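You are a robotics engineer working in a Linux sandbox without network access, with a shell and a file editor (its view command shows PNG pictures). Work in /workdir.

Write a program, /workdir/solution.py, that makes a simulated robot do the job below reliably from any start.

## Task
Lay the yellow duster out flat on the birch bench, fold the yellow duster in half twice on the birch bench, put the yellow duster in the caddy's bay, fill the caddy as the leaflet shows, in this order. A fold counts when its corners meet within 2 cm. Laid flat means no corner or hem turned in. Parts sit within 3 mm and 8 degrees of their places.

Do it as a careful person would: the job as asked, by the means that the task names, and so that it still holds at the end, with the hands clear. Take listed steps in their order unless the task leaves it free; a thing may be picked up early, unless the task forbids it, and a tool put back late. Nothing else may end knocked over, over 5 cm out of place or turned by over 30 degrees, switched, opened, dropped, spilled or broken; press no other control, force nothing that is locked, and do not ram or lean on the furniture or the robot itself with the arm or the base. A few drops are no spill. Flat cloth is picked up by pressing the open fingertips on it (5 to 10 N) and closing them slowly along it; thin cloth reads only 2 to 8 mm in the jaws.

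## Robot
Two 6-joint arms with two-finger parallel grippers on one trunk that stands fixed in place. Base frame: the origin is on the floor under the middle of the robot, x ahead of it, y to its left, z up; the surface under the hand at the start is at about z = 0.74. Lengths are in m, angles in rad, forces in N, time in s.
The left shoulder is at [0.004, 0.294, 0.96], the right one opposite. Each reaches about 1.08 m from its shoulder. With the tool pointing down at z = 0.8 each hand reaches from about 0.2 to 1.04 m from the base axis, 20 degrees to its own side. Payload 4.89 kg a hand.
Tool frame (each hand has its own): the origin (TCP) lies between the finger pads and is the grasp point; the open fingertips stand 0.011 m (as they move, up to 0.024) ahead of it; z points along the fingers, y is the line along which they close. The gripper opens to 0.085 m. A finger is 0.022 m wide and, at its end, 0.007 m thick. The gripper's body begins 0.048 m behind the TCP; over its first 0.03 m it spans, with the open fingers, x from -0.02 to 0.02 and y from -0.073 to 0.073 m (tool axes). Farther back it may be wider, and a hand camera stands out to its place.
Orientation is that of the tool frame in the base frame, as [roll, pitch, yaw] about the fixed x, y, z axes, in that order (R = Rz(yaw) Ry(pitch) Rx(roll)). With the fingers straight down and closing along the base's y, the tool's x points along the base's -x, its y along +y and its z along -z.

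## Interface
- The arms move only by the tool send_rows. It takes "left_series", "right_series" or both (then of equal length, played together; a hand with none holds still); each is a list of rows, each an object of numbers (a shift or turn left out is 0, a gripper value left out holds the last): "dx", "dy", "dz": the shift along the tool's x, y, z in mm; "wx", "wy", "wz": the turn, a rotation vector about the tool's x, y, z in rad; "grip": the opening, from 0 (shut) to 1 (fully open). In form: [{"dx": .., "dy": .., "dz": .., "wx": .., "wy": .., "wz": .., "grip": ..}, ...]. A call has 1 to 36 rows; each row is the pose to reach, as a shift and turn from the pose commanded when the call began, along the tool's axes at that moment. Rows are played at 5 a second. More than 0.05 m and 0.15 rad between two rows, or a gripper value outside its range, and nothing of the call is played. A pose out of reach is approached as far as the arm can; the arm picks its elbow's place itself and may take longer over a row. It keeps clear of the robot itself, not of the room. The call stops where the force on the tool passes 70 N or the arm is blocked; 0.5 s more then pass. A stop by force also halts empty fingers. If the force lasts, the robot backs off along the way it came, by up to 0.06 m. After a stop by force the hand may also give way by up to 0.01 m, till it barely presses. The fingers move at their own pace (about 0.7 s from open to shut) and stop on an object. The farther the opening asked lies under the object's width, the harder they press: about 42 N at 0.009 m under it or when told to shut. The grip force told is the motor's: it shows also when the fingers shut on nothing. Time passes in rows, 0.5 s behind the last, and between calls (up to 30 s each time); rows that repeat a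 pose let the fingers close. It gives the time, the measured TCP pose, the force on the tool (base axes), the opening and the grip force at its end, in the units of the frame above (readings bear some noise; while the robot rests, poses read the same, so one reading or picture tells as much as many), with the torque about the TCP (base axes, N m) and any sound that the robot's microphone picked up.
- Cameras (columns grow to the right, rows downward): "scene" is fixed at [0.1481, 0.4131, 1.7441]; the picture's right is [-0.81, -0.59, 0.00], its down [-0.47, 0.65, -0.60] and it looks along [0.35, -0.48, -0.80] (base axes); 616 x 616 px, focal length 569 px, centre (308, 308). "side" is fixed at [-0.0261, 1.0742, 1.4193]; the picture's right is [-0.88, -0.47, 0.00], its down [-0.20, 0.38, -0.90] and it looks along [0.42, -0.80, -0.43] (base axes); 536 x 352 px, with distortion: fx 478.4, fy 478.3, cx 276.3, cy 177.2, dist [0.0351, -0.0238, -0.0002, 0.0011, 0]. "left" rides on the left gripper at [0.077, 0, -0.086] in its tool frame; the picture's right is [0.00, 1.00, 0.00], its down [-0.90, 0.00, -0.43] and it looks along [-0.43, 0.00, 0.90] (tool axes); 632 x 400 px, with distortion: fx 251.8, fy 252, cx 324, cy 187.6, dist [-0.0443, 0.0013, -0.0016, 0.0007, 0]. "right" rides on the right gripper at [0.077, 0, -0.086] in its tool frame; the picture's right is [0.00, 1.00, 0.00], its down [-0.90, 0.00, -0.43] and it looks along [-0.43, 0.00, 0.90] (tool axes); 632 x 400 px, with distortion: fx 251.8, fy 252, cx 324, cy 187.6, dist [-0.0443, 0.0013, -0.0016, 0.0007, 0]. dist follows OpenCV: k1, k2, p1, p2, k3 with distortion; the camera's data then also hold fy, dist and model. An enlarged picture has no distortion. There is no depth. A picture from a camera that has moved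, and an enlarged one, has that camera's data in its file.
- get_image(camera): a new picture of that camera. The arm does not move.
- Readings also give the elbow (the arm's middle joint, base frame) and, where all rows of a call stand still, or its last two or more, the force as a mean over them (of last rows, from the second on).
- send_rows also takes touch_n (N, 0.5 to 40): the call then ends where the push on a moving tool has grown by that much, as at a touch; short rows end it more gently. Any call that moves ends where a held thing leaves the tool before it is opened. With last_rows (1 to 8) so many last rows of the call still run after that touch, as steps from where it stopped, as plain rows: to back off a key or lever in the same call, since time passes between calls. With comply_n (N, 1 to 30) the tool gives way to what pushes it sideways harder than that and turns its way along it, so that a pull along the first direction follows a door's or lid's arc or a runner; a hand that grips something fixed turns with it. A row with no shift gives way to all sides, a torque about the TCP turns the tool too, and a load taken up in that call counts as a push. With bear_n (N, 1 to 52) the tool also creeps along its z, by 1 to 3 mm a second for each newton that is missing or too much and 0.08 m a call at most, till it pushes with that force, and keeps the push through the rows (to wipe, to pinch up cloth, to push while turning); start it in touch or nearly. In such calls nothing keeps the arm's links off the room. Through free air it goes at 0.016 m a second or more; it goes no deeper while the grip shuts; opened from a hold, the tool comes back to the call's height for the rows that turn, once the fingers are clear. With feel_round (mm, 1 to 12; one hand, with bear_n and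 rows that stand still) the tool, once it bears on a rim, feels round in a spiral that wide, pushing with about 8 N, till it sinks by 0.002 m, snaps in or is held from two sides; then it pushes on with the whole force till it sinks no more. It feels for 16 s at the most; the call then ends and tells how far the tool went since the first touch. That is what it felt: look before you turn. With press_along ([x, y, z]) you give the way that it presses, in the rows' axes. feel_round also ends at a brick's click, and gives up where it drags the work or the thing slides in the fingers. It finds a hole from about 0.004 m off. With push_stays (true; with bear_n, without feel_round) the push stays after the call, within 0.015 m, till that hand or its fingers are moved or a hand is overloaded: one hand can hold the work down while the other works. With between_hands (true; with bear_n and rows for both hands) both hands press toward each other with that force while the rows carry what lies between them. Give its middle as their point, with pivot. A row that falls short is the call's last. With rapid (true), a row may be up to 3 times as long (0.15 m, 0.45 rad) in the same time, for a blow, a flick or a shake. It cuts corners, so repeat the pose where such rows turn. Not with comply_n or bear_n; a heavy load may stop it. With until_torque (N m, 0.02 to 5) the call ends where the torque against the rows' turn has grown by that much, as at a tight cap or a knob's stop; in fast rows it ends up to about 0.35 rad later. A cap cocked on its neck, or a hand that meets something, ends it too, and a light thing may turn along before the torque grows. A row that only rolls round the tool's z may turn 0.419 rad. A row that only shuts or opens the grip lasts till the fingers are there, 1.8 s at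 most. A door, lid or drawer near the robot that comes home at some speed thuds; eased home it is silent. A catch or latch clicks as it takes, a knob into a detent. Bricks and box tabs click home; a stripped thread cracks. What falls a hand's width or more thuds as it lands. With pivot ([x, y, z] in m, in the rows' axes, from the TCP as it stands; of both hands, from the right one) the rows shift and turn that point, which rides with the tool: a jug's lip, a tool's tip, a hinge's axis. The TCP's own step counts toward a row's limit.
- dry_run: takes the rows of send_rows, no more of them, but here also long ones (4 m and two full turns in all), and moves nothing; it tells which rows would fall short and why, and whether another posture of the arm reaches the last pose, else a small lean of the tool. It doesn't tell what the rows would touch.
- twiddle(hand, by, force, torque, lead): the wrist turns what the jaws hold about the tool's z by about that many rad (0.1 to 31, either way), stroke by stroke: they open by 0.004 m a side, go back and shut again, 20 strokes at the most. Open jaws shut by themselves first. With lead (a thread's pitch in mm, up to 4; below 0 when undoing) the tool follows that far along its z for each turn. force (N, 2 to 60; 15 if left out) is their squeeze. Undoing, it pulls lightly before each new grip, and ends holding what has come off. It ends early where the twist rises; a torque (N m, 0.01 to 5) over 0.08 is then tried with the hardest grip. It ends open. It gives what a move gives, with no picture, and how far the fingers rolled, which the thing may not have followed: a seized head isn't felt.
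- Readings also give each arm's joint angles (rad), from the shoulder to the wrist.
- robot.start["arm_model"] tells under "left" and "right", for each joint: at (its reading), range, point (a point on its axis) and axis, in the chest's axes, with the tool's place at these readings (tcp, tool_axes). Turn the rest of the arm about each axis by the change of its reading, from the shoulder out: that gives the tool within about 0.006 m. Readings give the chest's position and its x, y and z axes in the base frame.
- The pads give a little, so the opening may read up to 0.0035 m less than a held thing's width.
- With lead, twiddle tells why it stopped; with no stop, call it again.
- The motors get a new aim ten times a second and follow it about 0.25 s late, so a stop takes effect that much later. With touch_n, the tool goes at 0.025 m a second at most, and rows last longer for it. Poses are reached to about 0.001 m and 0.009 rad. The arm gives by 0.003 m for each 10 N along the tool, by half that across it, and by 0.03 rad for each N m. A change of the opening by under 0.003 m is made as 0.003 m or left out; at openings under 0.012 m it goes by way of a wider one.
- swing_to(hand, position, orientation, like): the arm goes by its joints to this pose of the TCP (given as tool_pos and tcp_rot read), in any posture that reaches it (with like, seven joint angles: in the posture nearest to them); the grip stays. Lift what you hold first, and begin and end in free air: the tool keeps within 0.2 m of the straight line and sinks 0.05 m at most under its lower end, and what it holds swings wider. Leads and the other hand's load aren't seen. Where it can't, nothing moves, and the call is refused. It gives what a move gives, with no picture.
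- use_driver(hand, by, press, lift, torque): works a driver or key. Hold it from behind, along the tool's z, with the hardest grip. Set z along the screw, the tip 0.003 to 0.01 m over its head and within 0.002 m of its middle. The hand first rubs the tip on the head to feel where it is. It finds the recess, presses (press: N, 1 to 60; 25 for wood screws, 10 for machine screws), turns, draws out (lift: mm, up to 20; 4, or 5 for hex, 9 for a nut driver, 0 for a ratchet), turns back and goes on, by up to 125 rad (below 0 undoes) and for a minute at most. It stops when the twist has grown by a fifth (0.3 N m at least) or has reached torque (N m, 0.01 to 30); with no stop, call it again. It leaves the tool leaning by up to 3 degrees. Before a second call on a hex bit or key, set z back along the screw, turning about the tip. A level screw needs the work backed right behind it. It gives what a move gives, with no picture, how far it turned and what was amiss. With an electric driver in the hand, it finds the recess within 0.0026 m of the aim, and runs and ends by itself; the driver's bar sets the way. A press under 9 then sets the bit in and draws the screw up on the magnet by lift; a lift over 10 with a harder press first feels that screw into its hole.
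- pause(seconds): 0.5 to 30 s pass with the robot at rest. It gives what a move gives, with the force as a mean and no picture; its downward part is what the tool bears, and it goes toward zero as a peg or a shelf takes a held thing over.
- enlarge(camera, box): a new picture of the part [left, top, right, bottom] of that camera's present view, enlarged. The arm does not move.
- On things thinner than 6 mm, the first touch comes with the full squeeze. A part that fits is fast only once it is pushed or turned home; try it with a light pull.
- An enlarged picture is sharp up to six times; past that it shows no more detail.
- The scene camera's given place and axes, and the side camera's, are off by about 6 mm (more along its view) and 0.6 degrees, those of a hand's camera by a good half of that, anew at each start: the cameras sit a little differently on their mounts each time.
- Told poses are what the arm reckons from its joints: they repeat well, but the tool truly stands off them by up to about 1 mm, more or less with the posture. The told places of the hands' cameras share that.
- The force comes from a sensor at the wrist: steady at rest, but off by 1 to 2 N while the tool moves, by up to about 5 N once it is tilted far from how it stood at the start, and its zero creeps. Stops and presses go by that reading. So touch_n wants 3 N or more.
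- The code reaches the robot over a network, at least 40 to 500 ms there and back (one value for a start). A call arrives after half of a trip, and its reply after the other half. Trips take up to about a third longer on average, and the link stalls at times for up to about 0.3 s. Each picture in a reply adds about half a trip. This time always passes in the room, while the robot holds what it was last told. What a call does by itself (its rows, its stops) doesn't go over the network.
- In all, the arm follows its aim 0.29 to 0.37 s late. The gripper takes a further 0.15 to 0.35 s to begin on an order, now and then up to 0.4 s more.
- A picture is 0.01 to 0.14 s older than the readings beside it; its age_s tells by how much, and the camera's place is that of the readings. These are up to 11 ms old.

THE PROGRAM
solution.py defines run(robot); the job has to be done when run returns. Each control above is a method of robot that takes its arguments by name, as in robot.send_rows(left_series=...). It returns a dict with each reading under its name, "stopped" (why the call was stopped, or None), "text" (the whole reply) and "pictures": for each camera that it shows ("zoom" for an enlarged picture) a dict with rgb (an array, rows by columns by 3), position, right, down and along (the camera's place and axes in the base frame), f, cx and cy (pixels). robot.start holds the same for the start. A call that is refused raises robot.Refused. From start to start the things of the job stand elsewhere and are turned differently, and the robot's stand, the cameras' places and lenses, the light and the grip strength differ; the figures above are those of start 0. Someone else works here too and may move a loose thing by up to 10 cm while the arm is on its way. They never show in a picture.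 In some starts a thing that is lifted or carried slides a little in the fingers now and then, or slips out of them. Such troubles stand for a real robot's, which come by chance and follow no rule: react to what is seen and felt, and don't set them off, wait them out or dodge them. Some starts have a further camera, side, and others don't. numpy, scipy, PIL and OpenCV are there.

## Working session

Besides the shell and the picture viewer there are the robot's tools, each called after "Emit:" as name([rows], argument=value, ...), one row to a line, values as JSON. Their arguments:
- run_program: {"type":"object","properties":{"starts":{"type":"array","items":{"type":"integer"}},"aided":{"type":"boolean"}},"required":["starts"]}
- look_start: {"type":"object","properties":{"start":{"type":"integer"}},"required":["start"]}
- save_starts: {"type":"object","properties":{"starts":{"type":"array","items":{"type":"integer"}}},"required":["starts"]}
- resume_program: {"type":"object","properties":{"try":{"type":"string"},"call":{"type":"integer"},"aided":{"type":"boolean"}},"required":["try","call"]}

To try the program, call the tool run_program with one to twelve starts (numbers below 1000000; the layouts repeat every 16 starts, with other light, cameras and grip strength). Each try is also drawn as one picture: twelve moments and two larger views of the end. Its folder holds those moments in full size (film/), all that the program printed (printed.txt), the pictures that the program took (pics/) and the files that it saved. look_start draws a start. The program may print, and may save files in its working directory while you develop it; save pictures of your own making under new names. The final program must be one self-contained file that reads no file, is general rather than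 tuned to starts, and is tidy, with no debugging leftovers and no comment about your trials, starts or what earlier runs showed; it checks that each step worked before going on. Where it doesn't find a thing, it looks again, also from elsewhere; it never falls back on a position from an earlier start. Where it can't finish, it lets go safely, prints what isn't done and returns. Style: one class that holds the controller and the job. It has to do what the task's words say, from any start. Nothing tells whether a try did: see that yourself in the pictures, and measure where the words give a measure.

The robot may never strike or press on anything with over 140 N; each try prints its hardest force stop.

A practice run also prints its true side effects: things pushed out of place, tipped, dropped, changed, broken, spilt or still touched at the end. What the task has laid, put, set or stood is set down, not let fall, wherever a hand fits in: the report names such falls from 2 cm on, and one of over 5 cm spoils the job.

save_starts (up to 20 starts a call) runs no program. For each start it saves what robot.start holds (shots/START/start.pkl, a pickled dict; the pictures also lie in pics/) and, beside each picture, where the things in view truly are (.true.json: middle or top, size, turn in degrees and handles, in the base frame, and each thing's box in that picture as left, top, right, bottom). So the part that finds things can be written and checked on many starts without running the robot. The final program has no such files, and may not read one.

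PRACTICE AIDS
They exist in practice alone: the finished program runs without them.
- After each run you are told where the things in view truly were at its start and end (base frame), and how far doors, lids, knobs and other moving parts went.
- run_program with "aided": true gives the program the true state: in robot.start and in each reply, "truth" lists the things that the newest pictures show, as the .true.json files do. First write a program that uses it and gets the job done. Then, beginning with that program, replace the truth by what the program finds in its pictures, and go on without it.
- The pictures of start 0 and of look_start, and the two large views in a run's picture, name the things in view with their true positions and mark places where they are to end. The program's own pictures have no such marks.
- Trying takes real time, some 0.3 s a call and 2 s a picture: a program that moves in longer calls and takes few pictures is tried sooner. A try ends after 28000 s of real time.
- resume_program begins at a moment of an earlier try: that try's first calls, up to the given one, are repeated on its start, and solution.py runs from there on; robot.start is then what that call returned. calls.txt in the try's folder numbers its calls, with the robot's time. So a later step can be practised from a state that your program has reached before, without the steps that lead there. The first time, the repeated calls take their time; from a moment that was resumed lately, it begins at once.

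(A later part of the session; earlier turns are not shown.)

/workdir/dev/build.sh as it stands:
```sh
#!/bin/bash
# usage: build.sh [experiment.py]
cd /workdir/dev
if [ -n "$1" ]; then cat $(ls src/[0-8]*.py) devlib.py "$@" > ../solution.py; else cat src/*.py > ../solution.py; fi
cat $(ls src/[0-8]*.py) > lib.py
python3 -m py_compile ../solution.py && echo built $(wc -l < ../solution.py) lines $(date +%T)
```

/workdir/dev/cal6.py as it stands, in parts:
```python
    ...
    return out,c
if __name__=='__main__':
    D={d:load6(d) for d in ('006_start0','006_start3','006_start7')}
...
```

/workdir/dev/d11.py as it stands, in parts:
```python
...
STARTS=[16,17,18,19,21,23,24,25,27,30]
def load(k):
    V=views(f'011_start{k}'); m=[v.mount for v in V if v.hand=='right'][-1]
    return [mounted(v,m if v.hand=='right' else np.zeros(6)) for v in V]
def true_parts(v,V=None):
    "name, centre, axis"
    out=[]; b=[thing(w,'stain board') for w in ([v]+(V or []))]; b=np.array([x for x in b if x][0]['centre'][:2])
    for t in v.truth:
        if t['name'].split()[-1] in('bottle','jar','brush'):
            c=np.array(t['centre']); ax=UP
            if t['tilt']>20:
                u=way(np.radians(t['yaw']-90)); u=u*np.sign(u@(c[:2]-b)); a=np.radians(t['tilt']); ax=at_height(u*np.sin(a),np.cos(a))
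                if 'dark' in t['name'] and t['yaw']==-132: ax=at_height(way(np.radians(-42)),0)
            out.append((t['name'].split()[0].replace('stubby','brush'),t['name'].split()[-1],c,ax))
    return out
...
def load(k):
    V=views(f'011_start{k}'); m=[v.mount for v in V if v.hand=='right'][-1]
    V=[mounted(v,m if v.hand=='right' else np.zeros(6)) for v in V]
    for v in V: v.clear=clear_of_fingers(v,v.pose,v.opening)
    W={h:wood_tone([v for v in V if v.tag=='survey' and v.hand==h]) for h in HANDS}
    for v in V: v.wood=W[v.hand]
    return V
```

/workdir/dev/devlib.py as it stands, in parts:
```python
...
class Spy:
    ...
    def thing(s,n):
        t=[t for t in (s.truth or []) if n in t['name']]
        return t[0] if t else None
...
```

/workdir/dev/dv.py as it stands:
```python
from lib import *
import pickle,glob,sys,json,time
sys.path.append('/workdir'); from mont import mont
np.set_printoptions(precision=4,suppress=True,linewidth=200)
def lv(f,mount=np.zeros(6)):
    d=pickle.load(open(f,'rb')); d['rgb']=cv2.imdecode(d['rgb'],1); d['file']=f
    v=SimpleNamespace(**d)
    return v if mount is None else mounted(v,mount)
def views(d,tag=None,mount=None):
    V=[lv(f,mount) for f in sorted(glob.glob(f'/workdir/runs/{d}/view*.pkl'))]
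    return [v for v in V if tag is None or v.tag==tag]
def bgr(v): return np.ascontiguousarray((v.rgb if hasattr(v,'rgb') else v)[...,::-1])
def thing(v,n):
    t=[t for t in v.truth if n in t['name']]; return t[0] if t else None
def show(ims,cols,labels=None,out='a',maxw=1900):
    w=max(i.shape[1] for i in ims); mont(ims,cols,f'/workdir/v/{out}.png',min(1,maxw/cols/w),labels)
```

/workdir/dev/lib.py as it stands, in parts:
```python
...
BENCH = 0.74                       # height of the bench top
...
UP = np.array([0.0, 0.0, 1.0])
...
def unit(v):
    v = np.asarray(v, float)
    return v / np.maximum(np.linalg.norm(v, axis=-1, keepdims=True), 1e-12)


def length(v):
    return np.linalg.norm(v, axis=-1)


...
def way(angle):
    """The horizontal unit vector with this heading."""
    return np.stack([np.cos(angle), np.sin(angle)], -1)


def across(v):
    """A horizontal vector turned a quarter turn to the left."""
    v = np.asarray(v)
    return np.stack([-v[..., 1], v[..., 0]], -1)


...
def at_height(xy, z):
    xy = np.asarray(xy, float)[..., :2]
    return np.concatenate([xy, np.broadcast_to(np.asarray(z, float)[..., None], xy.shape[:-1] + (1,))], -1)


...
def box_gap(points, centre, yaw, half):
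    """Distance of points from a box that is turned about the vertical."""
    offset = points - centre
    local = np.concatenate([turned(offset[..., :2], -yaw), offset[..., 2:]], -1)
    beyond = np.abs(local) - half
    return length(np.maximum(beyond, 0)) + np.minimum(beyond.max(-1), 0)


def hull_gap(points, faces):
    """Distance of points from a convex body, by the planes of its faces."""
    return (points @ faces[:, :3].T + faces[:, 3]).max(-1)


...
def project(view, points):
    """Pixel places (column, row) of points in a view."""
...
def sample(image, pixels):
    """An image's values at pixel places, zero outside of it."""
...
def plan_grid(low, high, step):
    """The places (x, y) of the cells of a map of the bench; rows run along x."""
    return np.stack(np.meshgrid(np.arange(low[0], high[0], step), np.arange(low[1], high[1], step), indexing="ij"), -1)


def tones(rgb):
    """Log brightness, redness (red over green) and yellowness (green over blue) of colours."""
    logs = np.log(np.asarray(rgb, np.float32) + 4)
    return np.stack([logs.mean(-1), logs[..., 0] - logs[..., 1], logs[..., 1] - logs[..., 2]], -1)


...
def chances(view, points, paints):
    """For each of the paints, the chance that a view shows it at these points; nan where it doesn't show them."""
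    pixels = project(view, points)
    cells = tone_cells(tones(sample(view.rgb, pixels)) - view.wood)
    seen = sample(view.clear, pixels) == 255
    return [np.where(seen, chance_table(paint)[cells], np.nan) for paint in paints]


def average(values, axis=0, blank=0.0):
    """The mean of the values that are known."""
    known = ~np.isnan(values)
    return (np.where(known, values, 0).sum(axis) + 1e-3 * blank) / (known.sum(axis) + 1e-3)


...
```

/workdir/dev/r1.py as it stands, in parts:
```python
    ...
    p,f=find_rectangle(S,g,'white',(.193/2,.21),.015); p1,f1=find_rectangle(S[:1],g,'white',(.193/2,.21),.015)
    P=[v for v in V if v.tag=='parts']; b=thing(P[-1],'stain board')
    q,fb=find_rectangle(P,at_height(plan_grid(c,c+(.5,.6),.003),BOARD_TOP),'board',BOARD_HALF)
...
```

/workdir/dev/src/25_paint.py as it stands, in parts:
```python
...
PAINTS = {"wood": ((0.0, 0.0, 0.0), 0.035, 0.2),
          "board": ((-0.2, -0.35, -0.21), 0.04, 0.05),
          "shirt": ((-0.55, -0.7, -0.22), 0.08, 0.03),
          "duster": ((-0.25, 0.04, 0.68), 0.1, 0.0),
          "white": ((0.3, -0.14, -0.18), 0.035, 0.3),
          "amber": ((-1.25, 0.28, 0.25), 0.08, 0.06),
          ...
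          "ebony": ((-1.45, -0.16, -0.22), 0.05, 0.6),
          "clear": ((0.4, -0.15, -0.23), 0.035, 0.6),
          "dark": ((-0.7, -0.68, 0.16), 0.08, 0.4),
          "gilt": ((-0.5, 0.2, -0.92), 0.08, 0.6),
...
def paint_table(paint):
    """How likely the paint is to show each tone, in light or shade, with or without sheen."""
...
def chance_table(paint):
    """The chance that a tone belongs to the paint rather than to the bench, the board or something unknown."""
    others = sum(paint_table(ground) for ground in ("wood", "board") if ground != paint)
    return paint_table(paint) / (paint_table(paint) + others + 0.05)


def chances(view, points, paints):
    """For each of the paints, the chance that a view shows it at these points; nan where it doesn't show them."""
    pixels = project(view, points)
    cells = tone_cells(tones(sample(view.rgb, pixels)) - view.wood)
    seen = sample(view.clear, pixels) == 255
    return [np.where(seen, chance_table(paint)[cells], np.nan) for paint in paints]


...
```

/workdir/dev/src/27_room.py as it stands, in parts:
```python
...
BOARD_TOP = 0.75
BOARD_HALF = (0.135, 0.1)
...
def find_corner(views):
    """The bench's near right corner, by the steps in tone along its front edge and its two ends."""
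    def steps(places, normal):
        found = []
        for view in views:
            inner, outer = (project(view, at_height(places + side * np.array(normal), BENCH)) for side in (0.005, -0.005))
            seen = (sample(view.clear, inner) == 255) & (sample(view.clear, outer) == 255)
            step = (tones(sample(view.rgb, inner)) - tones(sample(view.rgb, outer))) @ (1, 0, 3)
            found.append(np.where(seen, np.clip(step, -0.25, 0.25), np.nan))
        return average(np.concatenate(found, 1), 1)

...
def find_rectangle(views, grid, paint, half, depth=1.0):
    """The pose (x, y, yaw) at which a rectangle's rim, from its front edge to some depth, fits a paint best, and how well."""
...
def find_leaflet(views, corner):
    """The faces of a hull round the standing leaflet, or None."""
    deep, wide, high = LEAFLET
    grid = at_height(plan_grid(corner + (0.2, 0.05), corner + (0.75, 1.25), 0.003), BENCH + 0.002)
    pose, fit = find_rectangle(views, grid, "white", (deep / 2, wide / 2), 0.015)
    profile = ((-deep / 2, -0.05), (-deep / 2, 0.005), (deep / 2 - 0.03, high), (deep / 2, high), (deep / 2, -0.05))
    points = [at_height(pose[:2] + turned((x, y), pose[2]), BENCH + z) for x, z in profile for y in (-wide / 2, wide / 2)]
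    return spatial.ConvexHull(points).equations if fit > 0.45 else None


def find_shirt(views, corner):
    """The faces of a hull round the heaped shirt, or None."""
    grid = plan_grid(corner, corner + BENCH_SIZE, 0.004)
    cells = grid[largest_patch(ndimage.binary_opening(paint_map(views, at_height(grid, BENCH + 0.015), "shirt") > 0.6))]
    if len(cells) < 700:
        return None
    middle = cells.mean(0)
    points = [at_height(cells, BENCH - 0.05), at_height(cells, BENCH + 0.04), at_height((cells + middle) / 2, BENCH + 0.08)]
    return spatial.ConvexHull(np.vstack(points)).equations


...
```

```bash
cd /workdir/dev; python3 - <<'E'
s=open('src/27_room.py').read()
s=s.replace("return average(np.concatenate(found, 1), 1)","return ndimage.gaussian_filter1d(average(np.concatenate(found, 1), 1), 2.5)")
open('src/27_room.py','w').write(s)
E
cat > src/40_parts.py <<'E'


# ---------------------------------------------------------------- the parts

# Each kind is round. bands: (height over the foot, radius, paint), with None for the part's own colour;
# rings: (height, radius) of edges that run round it; grip: how far over the foot the fingertips take it.
BOTTLE = SimpleNamespace(height=0.066, radius=0.012, body="amber", grip=0.029,
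                         bands=[(0.005, 0.012, "amber"), (0.012, 0.012, "amber"), (0.020, 0.012, "amber"),
                                (0.029, 0.012, "white"), (0.036, 0.012, "white"), (0.0415, 0.012, None),
                                (0.055, 0.0093, None), (0.062, 0.0093, None)],
                         rings=[(0.0005, 0.0118), (0.0267, 0.012), (0.0383, 0.012), (0.0655, 0.0091)])
JAR = SimpleNamespace(height=0.045, radius=0.0194, body="white", grip=0.027,
                      bands=[(0.004, 0.0188, "white"), (0.010, 0.0188, "white"), (0.016, 0.0188, "white"),
                             (0.025, 0.019, "white"), (0.032, 0.019, None), (0.038, 0.0194, None), (0.042, 0.0194, None)],
                      rings=[(0.0005, 0.0185), (0.021, 0.019), (0.0295, 0.019), (0.0445, 0.0192)])
BRUSH = SimpleNamespace(height=0.121, radius=0.006, body="brush", grip=0.058,
                        bands=[(z, 0.006, None) for z in np.linspace(0.03, 0.075, 8)], rings=[(0.087, 0.0048)])
# In the leaflet's order: colour, kind and the socket's place on the caddy.
PARTS = ([(paint, BOTTLE, (0.03774 * (k - 2), -0.0557))
          for k, paint in enumerate(("pine", "cherry", "mahogany", "walnut", "ebony"))]
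         + [(paint, JAR, (0.0477 * (k - 1), -0.122)) for k, paint in enumerate(("clear", "dark", "gilt"))]
         + [("brush", BRUSH, (x, -0.122)) for x in (-0.086, 0.086)])


def frames_toward(view, feet, axes):
    """For round things, the axis and the directions to their front and their side, as a view has them; and the sight."""
    sight = unit(view.eye - feet - 0.03 * axes)
    side = unit(np.cross(axes, sight))
    return np.stack([axes, np.cross(side, axes), side], -2), sight


def colour_fits(views, kind, paints, feet, axes, hidden=0.0):
    """From 0 to 1, for each of the paints and each pose: how well the views show such a part there."""
    bands = [band for band in kind.bands if band[0] > hidden]
    spots = [((z, r * np.cos(turn), r * np.sin(turn)), paint or "own", 1) for z, r, paint in bands for turn in (-0.7, 0, 0.7)]
    spots += [((z, 0, side * (r + 0.004)), "beside", 2) for z, r, _ in bands[1::2] for side in (-1, 1)]
    if kind is not BRUSH:
        spots += [((kind.height, *(0.6 * bands[-1][1] * way(turn))), "own", 0) for turn in np.arange(6) * np.pi / 3]
    local, regions, faces = map(np.array, zip(*spots))
    shown, weights = [], []
    for view in views:
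        frames, sight = frames_toward(view, feet, axes)
        shown.append(chances(view, feet[:, None] + local @ frames, [kind.body, "white", *paints]))
        facing = np.clip(np.sum(frames * sight[:, None], -1) - 0.1, 0, 1) + (0, 0, 0.5)
        weights.append(facing[:, faces] * ~np.isnan(shown[-1][0]))
    (body, white, *owns), weights = np.nan_to_num(np.swapaxes(shown, 0, 1)), np.array(weights)

    def share(values, region):
        inside = weights * (regions == region)
        return (np.sum(values * inside, (0, 2)) + 0.2) / (np.sum(inside, (0, 2)) + 0.4)

    common = [share(values, region) for values, region in ((body, "amber"), (white, "white")) if region in regions]
    return np.array([np.prod([*common, share(own, "own") ** 2, share(1 - np.maximum(body, own), "beside")], 0)
                     ** (1 / (len(common) + 3)) for own in owns])


def settle(fit, middle, axis, spreads):
    """Improve a pose by trying others round it; spreads are those of the middle (x, y, z) and of the axis."""
    random = np.random.default_rng(0)
    for scale in (1, 0.7, 0.5, 0.3):
        noise = random.normal(size=(50, 6)) * scale * np.r_[spreads[:3], [spreads[3]] * 3]
        noise[0] = 0
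        middles, axes = middle + noise[:, :3], unit(axis + noise[:, 3:])
        best = np.argsort(-fit(middles, axes))[:4]
        middle, axis = middles[best].mean(0), unit(axes[best].mean(0))
    return middle, axis


def search_parts(views, floor, kind, paints):
    """Poses (foot, axis) at which parts of a kind seem to stand or lie on the floor's cells, and their fits by paint."""
    def fit(middles, axes):
        return colour_fits(views, kind, paints, middles - axes * kind.height / 2, axes).max(0)

    found = []
    for rise, choices in ((kind.height / 2, [UP]), (kind.radius, at_height(way(np.arange(20) * np.pi / 10), 0))):
        cells = floor + rise * UP
        filled = average([np.maximum(*chances(view, cells, [kind.body, *paints])[:2]) if kind is BRUSH
                          else 1 - np.maximum(*chances(view, cells, ["wood", "board"])) for view in views])
        cells = cells[np.argsort(-filled)[:min(np.sum(filled > 0.4), 16000 // len(choices))]]
        middles, axes = np.repeat(cells, len(choices), 0), np.tile(choices, (len(cells), 1))
        fits = fit(middles, axes) if len(cells) else np.zeros(1)
        for _ in range(len(paints) + 3):
            best = np.argmax(fits)
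            if fits[best] < 0.25:
                break
            spreads = (0.002, 0.002, 0, 0) if len(choices) == 1 else (0.003, 0.003, 0.004, 0.15)
            middle, axis = settle(fit, middles[best], axes[best], spreads)
            foot = middle - axis * kind.height / 2
            found.append((foot, axis, colour_fits(views, kind, paints, foot[None], axis[None])[:, 0]))
            fits[length(middles - middles[best]) < 1.7 * kind.radius] = 0
    return found


def edge_fit(views, kind, foot, axis, reach):
    """How strongly the tone changes across the edges that a part would have at this pose; views come blurred."""
    turns = np.arange(36) * np.pi / 18
    sides = [(z + shift, 0, side * r) for z, r, _ in kind.bands for side in (-1, 1) for shift in (-0.002, 0, 0.002)]
    total = 0
    for view in views:
        frame, sight = frames_toward(view, foot, axis)
        topward = axis @ sight
        points, tangents = [sides @ frame], [np.tile(axis, (len(sides), 1))]
        weights = [np.full(len(sides), min(1.5 * frame[1] @ sight, 1))]
        for z, r in kind.rings:
            end = np.sign(topward) * (int(z > kind.height - 0.001) - int(z < 0.001))
            points.append(z * axis + r * way(turns) @ frame[1:])
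            tangents.append(across(way(turns)) @ frame[1:])
            weights.append(np.ones(36) if end > 0 else (np.cos(turns) > 0) * weights[0][0])
        points, normals = foot + np.vstack(points), reach * unit(np.cross(np.vstack(tangents), sight))
        pixels = project(view, [points + normals, points - normals])
        one, other = sample(view.blurred, pixels)
        seen = np.all(sample(view.clear, pixels) == 255, 0)
        total += np.sum(np.concatenate(weights) * seen * (np.sum((one - other) ** 2 * (1, 2, 2), -1) + 1e-3) ** 0.25)
    return total


def sharpen_pose(views, kind, foot, axis, upright):
    """A part's pose fitted to its edges in close views; one that stands upright keeps its axis and height."""
    sideways = unit(np.cross(axis, (0.3, 0.4, 0.87) if axis[2] < 0.7 else (1, 0, 0)))
    moves = np.array([sideways, np.cross(axis, sideways), axis])

    def posed(values):
        values = np.r_[values, 0, 0, 0][:5] / 1000
        new_axis = unit(axis + values[3:] @ moves[:2] / (kind.height / 2))
        return foot + values[:3] @ moves + (axis - new_axis) * kind.height / 2, new_axis

    values = np.zeros(2 if upright else 5)
    for reach in (0.0018, 0.0008, 0.0004):
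        for view in views:
            blur = 0.8 * reach * view.focal[0] / length(view.eye - foot)
            view.blurred = cv2.GaussianBlur(tones(view.rgb), (0, 0), blur)
        simplex = values + np.vstack([0 * values, np.eye(len(values)) * reach * 1000])
        values = optimize.minimize(lambda trial: -edge_fit(views, kind, *posed(trial), reach), values, method="Nelder-Mead",
                                   options={"initial_simplex": simplex, "xatol": 0.03, "fatol": 0.05}).x
    return posed(values)
E
./build.sh; cat > r2.py <<'E'
from d11 import *
def floor_of(c,q):
    g=plan_grid(c+(-.02,.02),c+(.5,.58),.003).reshape(-1,2)
    return at_height(g,np.where(box_gap(at_height(g,0),at_height(q,0),q[2],[*BOARD_HALF,1])<0,BOARD_TOP,BENCH))
if __name__=='__main__':
  for k in (list(map(int,sys.argv[1:])) or STARTS):
    V=load(k); S=[v for v in V if v.tag=='survey']; c=find_corner(S); t0=time.time()
    P=[v for v in V if v.tag=='parts']
    q,fb=find_rectangle(P,at_height(plan_grid(c,c+(.5,.6),.003),BOARD_TOP),'board',BOARD_HALF)
    TP=true_parts(P[-1],V); out=''; false=[]
    for kind in (BOTTLE,JAR,BRUSH):
        paints=list(dict.fromkeys(p for p,kd,_ in PARTS if kd is kind))
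        F=search_parts(P,floor_of(c,q),kind,paints); used=set()
        for n,kd,cc,ax in TP:
            if n not in paints: continue
            i=paints.index(n); near=[m for m,f in enumerate(F) if length(f[0]+f[1]*kind.height/2-cc)<0.012]
            if not near: out+=f' {n}:MISSING'; continue
            m=max(near,key=lambda m:F[m][2][i]); f=F[m]; used|=set(near); o=np.delete(f[2],i)
            out+=f' {n[:4]}{"L" if ax[2]<.9 else ""} {f[2][i]:.2f}/{o.max() if len(o) else 0:.2f} {length(f[0]+f[1]*kind.height/2-cc)*1000:.0f},{np.degrees(np.arccos(min(1,f[1]@ax))):.0f}|'
        false+=[(paints[np.argmax(f[2])][:4],round(float(f[2].max()),2),int(1000*min(length(f[0]+f[1]*kind.height/2-x[2]) for x in TP)),'SL'[int(f[1][2]<.9)]) for m,f in enumerate(F) if m not in used]
    print(k,out,round(time.time()-t0,1),'\n    false',sorted(false,key=lambda x:-x[1])[:5])
E
python3 r2.py
```

```text
built 1113 lines 15:09:24
16  pine 0.65/0.11 3,0| cherL 0.92/0.29 3,2| maho 0.55/0.36 11,0| walnL 0.92/0.78 3,4| ebon 0.76/0.60 3,0| clea 0.87/0.55 4,0| dark 0.68/0.08 2,0| gilt 0.82/0.09 2,0| brus 0.79/0.00 1,0| brus 0.87/0.00 2,0| 1.4 
    false [('clea', 0.97, 223, 'L'), ('clea', 0.96, 246, 'S'), ('waln', 0.83, 228, 'L'), ('clea', 0.8, 242, 'L'), ('waln', 0.74, 213, 'L')]
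17  pineL 0.94/0.15 1,3| cher 0.63/0.37 1,0| maho 0.62/0.29 1,0| walnL 0.96/0.77 5,12| ebon 0.71/0.59 1,0| cleaL 0.80/0.45 11,89| dark 0.88/0.09 1,0| gilt 0.90/0.09 1,0| brus 0.87/0.00 1,0| brus 0.92/0.00 1,0| 1.2 
    false [('clea', 0.98, 183, 'L'), ('clea', 0.97, 97, 'L'), ('clea', 0.94, 120, 'L'), ('clea', 0.93, 112, 'S'), ('brus', 0.83, 86, 'L')]
18  pineL 0.94/0.14 2,1| cherL 0.94/0.48 1,6| maho 0.58/0.33 2,0| walnut:MISSING ebon 0.73/0.59 1,0| clea 0.89/0.46 2,0| dark 0.84/0.09 2,0| gilt 0.78/0.08 2,0| brus 0.81/0.00 3,0| brus 0.89/0.00 1,0| 1.1 
    false [('clea', 0.88, 112, 'L'), ('clea', 0.86, 117, 'S'), ('clea', 0.86, 200, 'L'), ('clea', 0.84, 115, 'L'), ('clea', 0.8, 142, 'L')]
19  pine 0.69/0.11 1,0| cherL 0.93/0.26 3,8| maho 0.61/0.41 3,0| walnL 0.87/0.31 3,177| ebonL 0.93/0.62 3,8| cleaL 0.84/0.54 7,89| dark:MISSING gilt 0.82/0.08 1,0| brus 0.85/0.00 1,0| brus 0.90/0.00 1,0| 1.2 
    false [('clea', 0.95, 185, 'L'), ('clea', 0.88, 200, 'S'), ('clea', 0.84, 154, 'S'), ('clea', 0.83, 224, 'L'), ('brus', 0.83, 169, 'L')]
21  pineL 0.92/0.15 2,6| cher 0.76/0.34 2,0| mahoL 0.94/0.18 1,6| waln 0.63/0.57 1,0| ebon 0.65/0.55 1,0| cleaL 0.81/0.46 9,89| darkL 0.98/0.09 2,2| gilt 0.90/0.09 1,0| brus 0.86/0.00 1,0| brus 0.93/0.00 1,0| 1.1 
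    false [('clea', 0.9, 77, 'L'), ('clea', 0.89, 15, 'L'), ('clea', 0.88, 92, 'S'), ('clea', 0.85, 110, 'L'), ('clea', 0.81, 113, 'L')]
23  pine 0.64/0.12 3,0| cherL 0.86/0.33 6,19| maho 0.60/0.28 2,0| walnL 0.97/0.54 6,7| ebon 0.82/0.63 1,0| clea 0.82/0.51 1,0| dark 0.84/0.08 1,0| giltL 0.98/0.09 3,4| brus 0.82/0.00 1,0| brus 0.90/0.00 1,0| 1.1 
    false [('clea', 0.94, 229, 'L'), ('clea', 0.88, 169, 'L'), ('clea', 0.85, 170, 'S'), ('clea', 0.85, 182, 'L'), ('clea', 0.83, 197, 'L')]
24  pineL 0.87/0.13 4,3| cher 0.60/0.36 3,0| maho 0.60/0.37 3,0| waln 0.62/0.52 2,0| ebon 0.70/0.58 1,0| cleaL 0.76/0.44 8,89| dark 0.83/0.08 2,0| gilt 0.80/0.10 3,0| brus 0.82/0.00 2,0| brus 0.90/0.00 2,0| 1.2 
    false [('clea', 0.98, 215, 'L'), ('clea', 0.9, 162, 'L'), ('clea', 0.87, 166, 'S'), ('clea', 0.82, 154, 'L'), ('waln', 0.8, 215, 'L')]
25  pine 0.66/0.11 2,0| cher 0.68/0.42 2,0| mahoL 0.92/0.14 2,1| walnL 0.96/0.74 2,7| ebon 0.68/0.54 1,0| cleaL 0.97/0.44 4,166| dark 0.77/0.08 1,0| gilt 0.84/0.08 1,0| brus 0.79/0.00 1,0| brus 0.86/0.00 2,0| 1.2 
    false [('clea', 0.94, 121, 'L'), ('clea', 0.93, 138, 'S'), ('clea', 0.89, 150, 'L'), ('brus', 0.81, 157, 'S'), ('waln', 0.7, 149, 'L')]
27  pine 0.69/0.12 3,0| cher 0.72/0.33 2,0| mahoL 0.93/0.22 1,3| waln 0.83/0.74 3,0| ebon 0.66/0.64 1,0| clea 0.88/0.43 4,96| dark:MISSING gilt 0.85/0.10 1,0| brus 0.80/0.00 1,0| brus 0.86/0.00 1,0| 1.2 
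    false [('clea', 0.91, 264, 'S'), ('clea', 0.89, 197, 'S'), ('clea', 0.89, 192, 'L'), ('clea', 0.85, 230, 'S'), ('clea', 0.84, 142, 'L')]
30  pine 0.55/0.10 2,0| cher 0.58/0.32 1,0| maho 0.59/0.39 4,0| waln 0.84/0.67 1,0| ebon 0.75/0.64 2,0| cleaL 0.95/0.40 3,164| dark 0.70/0.08 1,0| giltL 0.98/0.09 2,51| brus 0.85/0.00 2,0| brus 0.90/0.00 1,0| 1.2 
    false [('clea', 0.94, 235, 'L'), ('clea', 0.86, 160, 'L'), ('clea', 0.85, 162, 'S'), ('clea', 0.84, 238, 'S'), ('clea', 0.83, 174, 'L')]
```

```bash
cd /workdir/dev; python3 -c "
from d11 import *
ims=[];lab=[]
for k in (17,19,21,24,25,30):
    for v in load(k):
        if 'clear' in v.tag: ims.append(bgr(v)[:,110:520]); lab.append(str(k))
show(ims,6,lab)"
```

```text
(no output)
```

View /workdir/v/a.png

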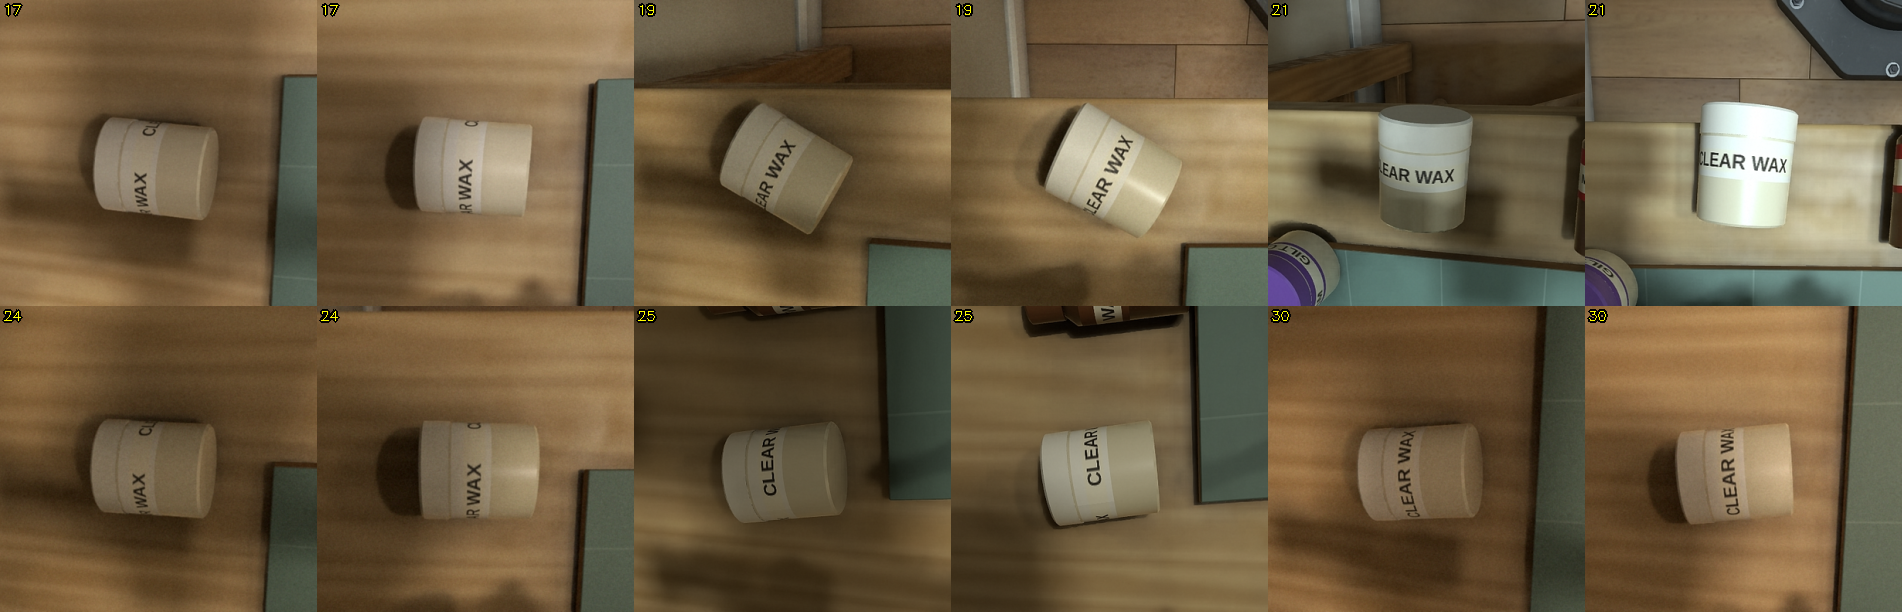

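```bash
cd /workdir/dev; python3 - <<'E'
s=open('src/25_paint.py').read()
s=s.replace('''"white": ((0.3, -0.14, -0.18), 0.035, 0.3),''','''"white": ((0.35, -0.14, -0.21), 0.035, 0.3),
          "cream": ((0.25, -0.13, -0.12), 0.035, 0.3),''').replace('''          "clear": ((0.4, -0.15, -0.23), 0.035, 0.6),\n''','')
a=s.index('    """The chance that a tone'); b=s.index('def chances')
s=s[:a]+'''    """The chance that a tone belongs to the paint rather than to another or to something unknown."""
    others = sum(paint_table(other) * (1 if other in ("wood", "board") else 0.2) for other in PAINTS if other != paint)
    return paint_table(paint) / (paint_table(paint) + others + 0.05)


'''+s[b:]
s+='''

def hide(view, points):
    """Leave out of a view what lies behind the convex body with these corners."""
    edges = [np.linspace(a, b, 12) for a, b in itertools.combinations(points, 2)]
    cv2.fillConvexPoly(view.clear, cv2.convexHull(np.int32(project(view, np.vstack(edges)))), 0)
'''
open('src/25_paint.py','w').write(s)
s=open('src/40_parts.py').read()
s=s.replace('body="white"','body="cream"').replace('''(0.004, 0.0188, "white"), (0.010, 0.0188, "white"), (0.016, 0.0188, "white")''','''(0.004, 0.0188, "cream"), (0.010, 0.0188, "cream"), (0.016, 0.0188, "cream")''')
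s=s.replace('("clear", "dark", "gilt")','("white", "dark", "gilt")').replace('((body, "amber"), (white, "white"))','((body, kind.body), (white, "white"))')
s=s.replace("rings=[(0.0005, 0.0185), (0.021, 0.019), (0.0295, 0.019), (0.0445, 0.0192)]","rings=[(0.0005, 0.0185), (0.019, 0.019), (0.0345, 0.019), (0.0445, 0.0192)]")
open('src/40_parts.py','w').write(s)
s=open('src/27_room.py').read()
s=s.replace('"""The faces of a hull round the standing leaflet, or None."""','"""A hull round the standing leaflet, or None."""').replace('"""The faces of a hull round the heaped shirt, or None."""','"""A hull round the heaped shirt, or None."""').replace(').equations',')').replace('if fit > 0.45','if fit > 0.6')
open('src/27_room.py','w').write(s)
s=open('d11.py').read()
s=s.replace(".replace('stubby','brush')",".replace('stubby','brush').replace('clear','white')")
open('d11.py','w').write(s)
s=open('r2.py').read()
s=s.replace("    TP=true_parts","    L=find_leaflet(S,c); [hide(v,L.points) for v in P]\n    TP=true_parts").replace("c+(-.02,.02),c+(.5,.58),.003).reshape(-1,2)","c+(-.005,.03),c+(.5,.58),.003).reshape(-1,2)")
s=s.replace("int(1000*min(length(f[0]+f[1]*kind.height/2-x[2]) for x in TP))","(f[0][:2]-c).round(2).tolist()")
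open('r2.py','w').write(s)
E
./build.sh; python3 r2.py
```

```text
built 1119 lines 15:10:26
16  pine 0.54/0.10 2,0| cherL 0.90/0.16 3,2| maho 0.52/0.23 2,0| walnL 0.84/0.43 2,4| ebon 0.72/0.34 2,0| whit 0.73/0.18 4,0| dark 0.54/0.09 2,0| gilt 0.61/0.11 4,0| brus 0.70/0.00 1,0| brus 0.78/0.00 2,0| 1.6 
    false [('waln', 0.53, [-0.03, 0.25], 'L'), ('whit', 0.51, [-0.01, 0.05], 'S'), ('waln', 0.5, [0.02, 0.28], 'S'), ('cher', 0.5, [0.16, 0.18], 'S'), ('waln', 0.38, [-0.0, 0.06], 'S')]
17  pineL 0.83/0.15 1,2| cher 0.57/0.26 2,0| maho 0.60/0.22 0,0| walnL 0.90/0.38 2,2| ebon 0.64/0.33 1,0| whitL 0.77/0.17 8,31| dark 0.73/0.12 1,0| gilt 0.67/0.13 3,0| brus 0.75/0.00 1,0| brus 0.85/0.00 1,0| 1.3 
    false [('whit', 0.59, [-0.01, 0.04], 'S'), ('waln', 0.56, [0.38, 0.41], 'S'), ('whit', 0.53, [0.46, 0.43], 'L'), ('whit', 0.51, [-0.01, 0.08], 'S'), ('gilt', 0.5, [0.24, 0.22], 'L')]
18  pineL 0.80/0.13 4,4| cherL 0.90/0.37 0,6| maho 0.51/0.21 2,0| walnL 0.84/0.39 3,1| ebon 0.68/0.36 1,0| whit 0.80/0.15 3,0| dark 0.71/0.12 2,0| gilt 0.54/0.09 2,0| brus 0.68/0.00 3,0| brus 0.79/0.00 2,0| 1.3 
    false [('whit', 0.59, [-0.01, 0.05], 'S'), ('cher', 0.49, [0.37, 0.4], 'S'), ('whit', 0.45, [-0.01, 0.08], 'S'), ('waln', 0.43, [-0.01, 0.22], 'L'), ('pine', 0.43, [-0.01, 0.24], 'L')]
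19  pine 0.55/0.09 1,0| cherL 0.93/0.15 1,4| maho 0.58/0.32 3,0| walnL 0.74/0.16 3,170| ebonL 0.89/0.25 2,5| whitL 0.91/0.23 7,8| darkL 0.90/0.22 2,1| gilt 0.60/0.10 2,0| brus 0.73/0.00 2,0| brus 0.83/0.00 2,0| 1.2 
    false [('whit', 0.64, [0.46, 0.34], 'L'), ('whit', 0.61, [0.42, 0.35], 'L'), ('maho', 0.59, [0.48, 0.3], 'L'), ('maho', 0.58, [0.47, 0.32], 'L'), ('waln', 0.56, [0.15, 0.16], 'S')]
21  pineL 0.78/0.14 4,9| cher 0.73/0.25 2,0| mahoL 0.92/0.15 2,3| waln 0.55/0.42 0,0| ebon 0.61/0.35 1,0| whitL 0.89/0.16 3,8| darkL 0.94/0.15 2,2| gilt 0.78/0.12 2,0| brus 0.76/0.00 1,0| brus 0.85/0.00 1,0| 1.3 
    false [('whit', 0.72, [0.0, 0.31], 'S'), ('gilt', 0.54, [0.08, 0.28], 'L'), ('ebon', 0.52, [0.46, 0.38], 'L'), ('whit', 0.5, [-0.01, 0.04], 'S'), ('pine', 0.47, [0.26, 0.17], 'S')]
23  pine 0.54/0.10 4,0| cherL 0.85/0.28 6,18| maho 0.59/0.25 3,0| walnL 0.86/0.21 1,5| ebon 0.76/0.34 1,0| whit 0.70/0.18 2,0| dark 0.63/0.10 1,0| giltL 0.91/0.14 3,2| brus 0.68/0.00 2,0| brus 0.79/0.00 2,0| 1.4 
    false [('whit', 0.75, [0.17, 0.43], 'L'), ('gilt', 0.63, [0.01, 0.38], 'S'), ('whit', 0.62, [-0.01, 0.04], 'S'), ('whit', 0.61, [-0.01, 0.08], 'S'), ('whit', 0.58, [0.2, 0.38], 'L')]
24  pineL 0.70/0.13 3,5| cher 0.60/0.27 3,0| maho 0.56/0.25 4,0| waln 0.52/0.34 1,0| ebon 0.65/0.28 1,0| whitL 0.88/0.28 7,4| dark 0.70/0.11 2,0| gilt 0.59/0.10 2,0| brus 0.72/0.00 2,0| brus 0.82/0.00 2,0| 1.3 
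    false [('whit', 0.71, [-0.0, 0.07], 'L'), ('whit', 0.62, [0.09, 0.14], 'L'), ('whit', 0.58, [0.0, 0.14], 'L'), ('whit', 0.52, [-0.01, 0.03], 'S'), ('ebon', 0.51, [0.53, 0.44], 'L')]
25  pine 0.55/0.09 1,0| cher 0.67/0.32 2,0| mahoL 0.90/0.14 2,4| walnL 0.87/0.32 1,1| ebon 0.64/0.31 1,0| whitL 0.92/0.24 2,7| dark 0.55/0.09 1,0| gilt 0.58/0.09 2,0| brus 0.73/0.00 3,0| brus 0.79/0.00 2,0| 1.3 
    false [('whit', 0.61, [0.3, 0.15], 'L'), ('whit', 0.58, [0.45, 0.45], 'L'), ('whit', 0.57, [-0.01, 0.04], 'S'), ('maho', 0.56, [0.49, 0.42], 'L'), ('waln', 0.53, [0.24, 0.18], 'S')]
27  pine 0.56/0.09 2,0| cher 0.69/0.30 2,0| mahoL 0.90/0.14 2,6| waln 0.75/0.50 3,0| ebon 0.60/0.41 1,0| whit 0.75/0.15 3,0| darkL 0.92/0.15 2,4| gilt 0.65/0.11 1,0| brus 0.65/0.00 1,0| brus 0.75/0.00 2,0| 1.2 
    false [('whit', 0.64, [-0.01, 0.05], 'S'), ('maho', 0.51, [0.49, 0.33], 'L'), ('waln', 0.47, [-0.0, 0.22], 'L'), ('waln', 0.46, [-0.01, 0.27], 'S'), ('whit', 0.46, [-0.01, 0.09], 'S')]
30  pine 0.47/0.09 6,0| cher 0.50/0.22 3,0| maho 0.57/0.22 1,0| waln 0.75/0.43 2,0| ebon 0.70/0.35 1,0| whitL 0.92/0.20 5,7| dark 0.58/0.10 1,0| giltL 0.91/0.14 2,47| brus 0.74/0.00 2,0| brus 0.82/0.00 1,0| 1.3 
    false [('maho', 0.61, [0.47, 0.36], 'L'), ('maho', 0.49, [0.44, 0.37], 'L'), ('whit', 0.49, [-0.01, 0.04], 'S'), ('brus', 0.47, [0.27, 0.29], 'L'), ('whit', 0.44, [0.45, 0.37], 'L')]
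```

```bash
cd /workdir/dev; python3 - <<'E'
s=open('src/40_parts.py').read()
s=s.replace('''[((z, 0, side * (r + 0.004)), "beside", 2) for z, r, _ in bands[1::2] for side in (-1, 1)]''','''[((z, 0, side * (kind.radius + 0.005)), "beside", 2) for z, _, _ in bands[1::2] for side in (-1, 1)]''')
s=s.replace("np.clip(np.sum(frames * sight[:, None], -1) - 0.1, 0, 1) + (0, 0, 0.5)","np.maximum(np.sum(frames * sight[:, None], -1), 0) ** 3 + (0, 0, 0.5)")
s=s.replace("return (np.sum(values * inside, (0, 2)) + 0.2) / (np.sum(inside, (0, 2)) + 0.4)","return (np.sum(values * inside, (0, 2)) + 0.3 * (region != \"own\")) / (np.sum(inside, (0, 2)) + 0.4)")
s=s.replace("    total = 0\n    for view in views:\n        frame","    total, count = 0, 1\n    for view in views:\n        frame")
s=s.replace('''        total += np.sum(np.concatenate(weights) * seen * (np.sum((one - other) ** 2 * (1, 2, 2), -1) + 1e-3) ** 0.25)
    return total''','''        total += np.sum(np.concatenate(weights) * seen * (np.sum((one - other) ** 2 * (1, 2, 2), -1) + 1e-3) ** 0.25)
        count += np.concatenate(weights).sum()
    return total / count''').replace('"fatol": 0.05','"fatol": 0.0003')
open('src/40_parts.py','w').write(s)
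s=open('r2.py').read()
s=s.replace("c+(-.005,.03),c+(.5,.58),.003).reshape(-1,2)","c+(-.002,.04),c+(.5,.58),.003).reshape(-1,2); g=g[hull_gap(at_height(g,BENCH),L.equations)>0.015]").replace("def floor_of(c,q)","def floor_of(c,q,L)").replace("floor_of(c,q),","floor_of(c,q,L),")
s=s.replace("    TP=true_parts","    for v in P: v.blurred=cv2.GaussianBlur(tones(v.rgb),(0,0),1.0)\n    TP=true_parts")
s=s.replace("{o.max() if len(o) else 0:.2f} {length","{edge_fit(P,kind,f[0],f[1],.002):.2f} {length")
s=s.replace("round(float(f[2].max()),2),","round(float(f[2].max()),2),round(float(edge_fit(P,kind,f[0],f[1],.002)),2),").replace("if m not in used]","if m not in used and min(length(f[0]+f[1]*kind.height/2-x[2]) for x in TP)>0.03]").replace("[:5]","[:3]")
open('r2.py','w').write(s)
E
./build.sh; python3 r2.py | sed 's/0\././g'
```

```text
built 1120 lines 15:11:04
16  pine .64/.91 2,0| cherL .91/.88 4,6| maho .67/.92 2,0| walnL .85/.82 2,3| ebon .77/.72 4,0| whit .79/.49 7,0| dark .67/.62 2,0| gilt .74/.78 4,0| brus .72/.73 1,0| brus .81/.73 1,0| 1.6 
    false [('whit', .45, .18, [-.01, .04], 'S'), ('waln', .44, .34, [-.0, .29], 'S'), ('waln', .44, .41, [-.03, .26], 'L')]
17  pineL .83/.84 1,2| cher .75/.86 1,0| maho .72/.90 0,0| walnL .90/.80 1,1| ebon .75/.72 1,0| whitL .91/.37 5,1| dark .76/.62 1,0| gilt .73/.71 3,0| brus .77/.74 1,0| brus .86/.72 1,0| 1.3 
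    false [('whit', .51, .21, [-.0, .06], 'S'), ('ebon', .5, .29, [-.0, .4], 'S'), ('whit', .46, .19, [-.01, .12], 'S')]
18  pineL .81/.80 4,6| cherL .90/.77 1,1| maho .70/.81 2,0| walnL .84/.63 3,12| ebon .78/.67 1,0| whit .85/.46 4,0| dark .74/.60 2,0| gilt .70/.72 2,0| brus .70/.69 3,0| brus .83/.67 3,0| 1.3 
    false [('whit', .57, .22, [-.01, .05], 'S'), ('ebon', .47, .37, [.01, .41], 'L'), ('waln', .44, .32, [-.01, .22], 'L')]
19  pine .66/.88 1,0| cherL .92/.86 1,5| maho .73/.91 0,0| walnL .80/.77 2,178| ebonL .91/.85 3,2| whitL .91/.47 5,11| darkL .88/.53 2,1| gilt .74/.78 2,0| brus .75/.73 3,0| brus .86/.73 2,0| 1.4 
    false [('whit', .51, .19, [-.01, .05], 'S'), ('whit', .48, .22, [-.0, .17], 'S'), ('waln', .46, .64, [.21, .19], 'S')]
21  pineL .73/.82 4,6| cher .77/.81 2,0| mahoL .92/.86 1,4| waln .69/.73 1,0| ebon .74/.71 1,0| whitL .89/.64 1,4| darkL .94/.52 2,3| gilt .81/.85 1,0| brus .78/.72 2,0| brus .87/.78 1,0| 1.3 
    false [('whit', .52, .2, [-.01, .05], 'S'), ('waln', .46, .57, [.04, .39], 'S'), ('ebon', .46, .27, [-.01, .41], 'S')]
23  pine .63/.67 3,0| cherL .85/.71 7,22| maho .74/.75 3,0| walnL .87/.70 2,5| ebon .82/.70 1,0| whit .79/.61 2,0| dark .69/.60 1,0| giltL .91/.57 4,1| brus .69/.68 3,0| brus .81/.70 1,0| 1.4 
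    false [('whit', .61, .19, [-.01, .04], 'S'), ('whit', .6, .21, [-.01, .1], 'S'), ('waln', .42, .31, [-.0, .23], 'L')]
24  pineL .70/.79 4,5| cher .70/.84 3,0| maho .72/.84 3,0| waln .68/.76 2,0| ebon .76/.71 1,0| whitL .88/.39 8,4| dark .72/.66 2,0| gilt .69/.77 3,0| brus .73/.72 1,0| brus .83/.74 2,0| 1.2 
    false [('whit', .53, .22, [-.01, .07], 'S'), ('whit', .52, .21, [-.01, .04], 'S'), ('whit', .48, .27, [-.01, .11], 'S')]
25  pine .68/.98 1,0| cher .71/.91 2,0| mahoL .90/.93 2,4| walnL .87/.92 2,3| ebon .76/.81 1,0| whitL .91/.44 2,3| dark .68/.64 1,0| gilt .71/.86 1,0| brus .74/.73 3,0| brus .82/.77 2,0| 1.3 
    false [('whit', .51, .18, [-.01, .04], 'S'), ('ebon', .44, .26, [.0, .44], 'S'), ('whit', .44, .19, [-.01, .07], 'S')]
27  pine .64/.81 2,0| cher .77/.85 1,0| mahoL .90/.91 0,1| waln .77/.73 2,0| ebon .73/.75 1,0| whit .82/.64 3,0| darkL .91/.65 3,1| gilt .75/.79 1,0| brus .67/.70 1,0| brus .78/.66 2,0| 1.3 
    false [('whit', .63, .2, [-.01, .06], 'S'), ('waln', .49, .54, [.15, .43], 'S'), ('waln', .48, .38, [.0, .3], 'L')]
30  pine .65/.93 1,0| cher .71/.89 2,0| maho .70/.94 1,0| waln .80/.79 1,0| ebon .77/.75 3,0| whitL .92/.39 6,6| dark .66/.72 1,0| giltL .91/.58 2,48| brus .75/.75 2,0| brus .84/.72 2,0| 1.3 
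    false [('whit', .52, .23, [-.01, .04], 'S'), ('ebon', .46, .28, [-.01, .45], 'S'), ('whit', .41, .23, [-.01, .07], 'S')]
```

```bash
cd /workdir/dev; python3 - <<'E'
s=open('src/40_parts.py').read()
a=s.index('def settle'); b=s.index('def edge_fit')
s=s[:a]+'''def settle(fit, middle, axis):
    """Improve a pose by trying others round it, and tell its fit; what stands upright stays so."""
    random = np.random.default_rng(0)
    spreads = np.array([0.002, 0.002, 0, 0, 0, 0] if axis[2] == 1 else [0.003, 0.003, 0.004, 0.15, 0.15, 0.15])
    for scale in (1, 1, 0.7, 0.5, 0.3):
        noise = np.vstack([np.zeros(6), random.normal(size=(50, 6)) * scale * spreads])
        middles, axes = middle + noise[:, :3], unit(axis + noise[:, 3:])
        best = np.argsort(-fit(middles, axes))[:4]
        middle, axis = middles[best].mean(0), unit(axes[best].mean(0))
    return fit(middle[None], axis[None])[0], middle, axis


def search_parts(views, floor, kind, paints):
    """Poses (foot, axis) at which parts of a kind seem to stand or lie on the floor's cells, and their fits by paint."""
    def fit(middles, axes):
        return colour_fits(views, kind, paints, middles - axes * kind.height / 2, axes).max(0)

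    found = []
    blur(views, floor.mean(0), 0.002)
    for rise, choices in ((kind.height / 2, [UP]), (kind.radius, at_height(way(np.arange(20) * np.pi / 10), 0))):
        cells = floor + rise * UP
        filled = average([chances(view, cells, paints)[0] if kind is BRUSH
                          else 1 - np.sum(chances(view, cells, ["wood", "board"]), 0) for view in views])
        cells = cells[np.argsort(-filled)[:np.clip(np.sum(filled > 0.4), 1, 20000 // len(choices))]]
        middles, axes = np.repeat(cells, len(choices), 0), np.tile(choices, (len(cells), 1))
        fits = fit(middles, axes)
        for _ in range(len(paints) + 3):
            best = np.argmax(fits)
            if fits[best] < 0.3:
                break
            _, middle, axis = max((settle(fit, middles[best], axes[best] * turn) for turn in (1, (-1, -1, 1))),
                                  key=lambda settled: settled[0])
            foot = middle - axis * kind.height / 2
            edged = min(edge_fit(views, kind, foot, axis, 0.002) / 0.33, 1)
            found.append((foot, axis, edged * colour_fits(views, kind, paints, foot[None], axis[None])[:, 0]))
            fits[length(middles - middles[best]) < 1.7 * kind.radius] = 0
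    return found


def blur(views, place, reach):
    """Give views their tones as blurred for finding edges within this reach of a place."""
    for view in views:
        view.blurred = cv2.GaussianBlur(tones(view.rgb), (0, 0), 0.8 * reach * view.focal[0] / length(view.eye - place))


'''+s[b:]
s=s.replace('''        for view in views:
            blur = 0.8 * reach * view.focal[0] / length(view.eye - foot)
            view.blurred = cv2.GaussianBlur(tones(view.rgb), (0, 0), blur)
''','''        blur(views, foot, reach)
''')
open('src/40_parts.py','w').write(s)
E
./build.sh; cat > r3.py <<'E'
from r2 import *
ims=[];lab=[]
def drawp(v,kind,foot,axis):
    im=bgr(v).copy(); fr,s=frames_toward(v,foot,axis)
    for z,r in kind.rings+[(b[0],b[1]) for b in kind.bands[:1]]:
        for p in project(v,foot+z*axis+r*way(np.arange(0,6.28,.2))@fr[1:]): cv2.circle(im,tuple(np.round(p).astype(int).tolist()),1,(255,255,0),-1)
    return im[:,110:520]
for k in (list(map(int,sys.argv[1:])) or STARTS):
    V=load(k); S=[v for v in V if v.tag=='survey']; c=find_corner(S); t0=time.time(); out=''
    for tag in dict.fromkeys(v.tag for v in V if v.tag[:5]=='close'):
        W=[v for v in V if v.tag==tag]; v=W[-1]; kind=dict(bottle=BOTTLE,jar=JAR,brush=BRUSH)[tag.split()[-1]]
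        aimed=v.eye+(0.78-v.eye[2])*0+0; TP=[t for t in true_parts(v,V) if t[1]==tag.split()[-1]]
        if not TP: continue
        n,_,cc,ax=min(TP,key=lambda t:length(t[2][:2]-v.eye[:2]))
        if kind is BRUSH and len(W)<2: continue
        b=[thing(w,'stain board') for w in V[:V.index(v)+1] if thing(w,'stain board')][-1]; q=np.array([*b['centre'][:2],np.radians(b['yaw']+90)])
        g=plan_grid(cc[:2]-.03,cc[:2]+.03,.003).reshape(-1,2); fl=at_height(g,np.where(box_gap(at_height(g,0),at_height(q,0),q[2],[*BOARD_HALF,1])<0,BOARD_TOP,BENCH))
        F=search_parts(W,fl,kind,[n])
        if not F: out+=f' {n} NONE|'; continue
        foot,axis,f=max(F,key=lambda f:f[2][0]); up=axis[2]==1 and kind is not BRUSH
        foot,axis=sharpen_pose(W,kind,foot,axis,up); e=(foot+axis*kind.height/2-cc)*1000
        out+=f' {n[:4]}{"" if axis[2]>.9 else "L"} {f[0]:.2f} {e[0]:.1f},{e[1]:.1f}'+('' if up else f',{e[2]:.1f} a{np.degrees(np.arccos(min(1,axis@ax))):.1f}')
        if up and len(W)==2: d=(sharpen_pose(W[:1],kind,foot,axis,up)[0]-sharpen_pose(W[1:],kind,foot,axis,up)[0])*1000; out+=f' d{d[0]:.1f},{d[1]:.1f}'
        out+='|'
        if length(e)>2.5 or axis@ax<0.995: ims.append(drawp(W[0],kind,foot,axis)); lab.append(f'{k} {n}')
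    print(k,out,round(time.time()-t0,1))
if ims: show(ims[:18],6,lab)
E
python3 r3.py | sed 's/0\././g'
```

```text
built 1126 lines 15:11:55Traceback (most recent call last):
  File "/workdir/dev/r3.py", line 16, in <module>
    b=[thing(w,'stain board') for w in V[:V.index(v)+1] if thing(w,'stain board')][-1]; q=np.array([*b['centre'][:2],np.radians(b['yaw']+90)])
                                          ~~~~~~~^^^
ValueError: operands could not be broadcast together with shapes (400,632,3) (396,632,3) 
```

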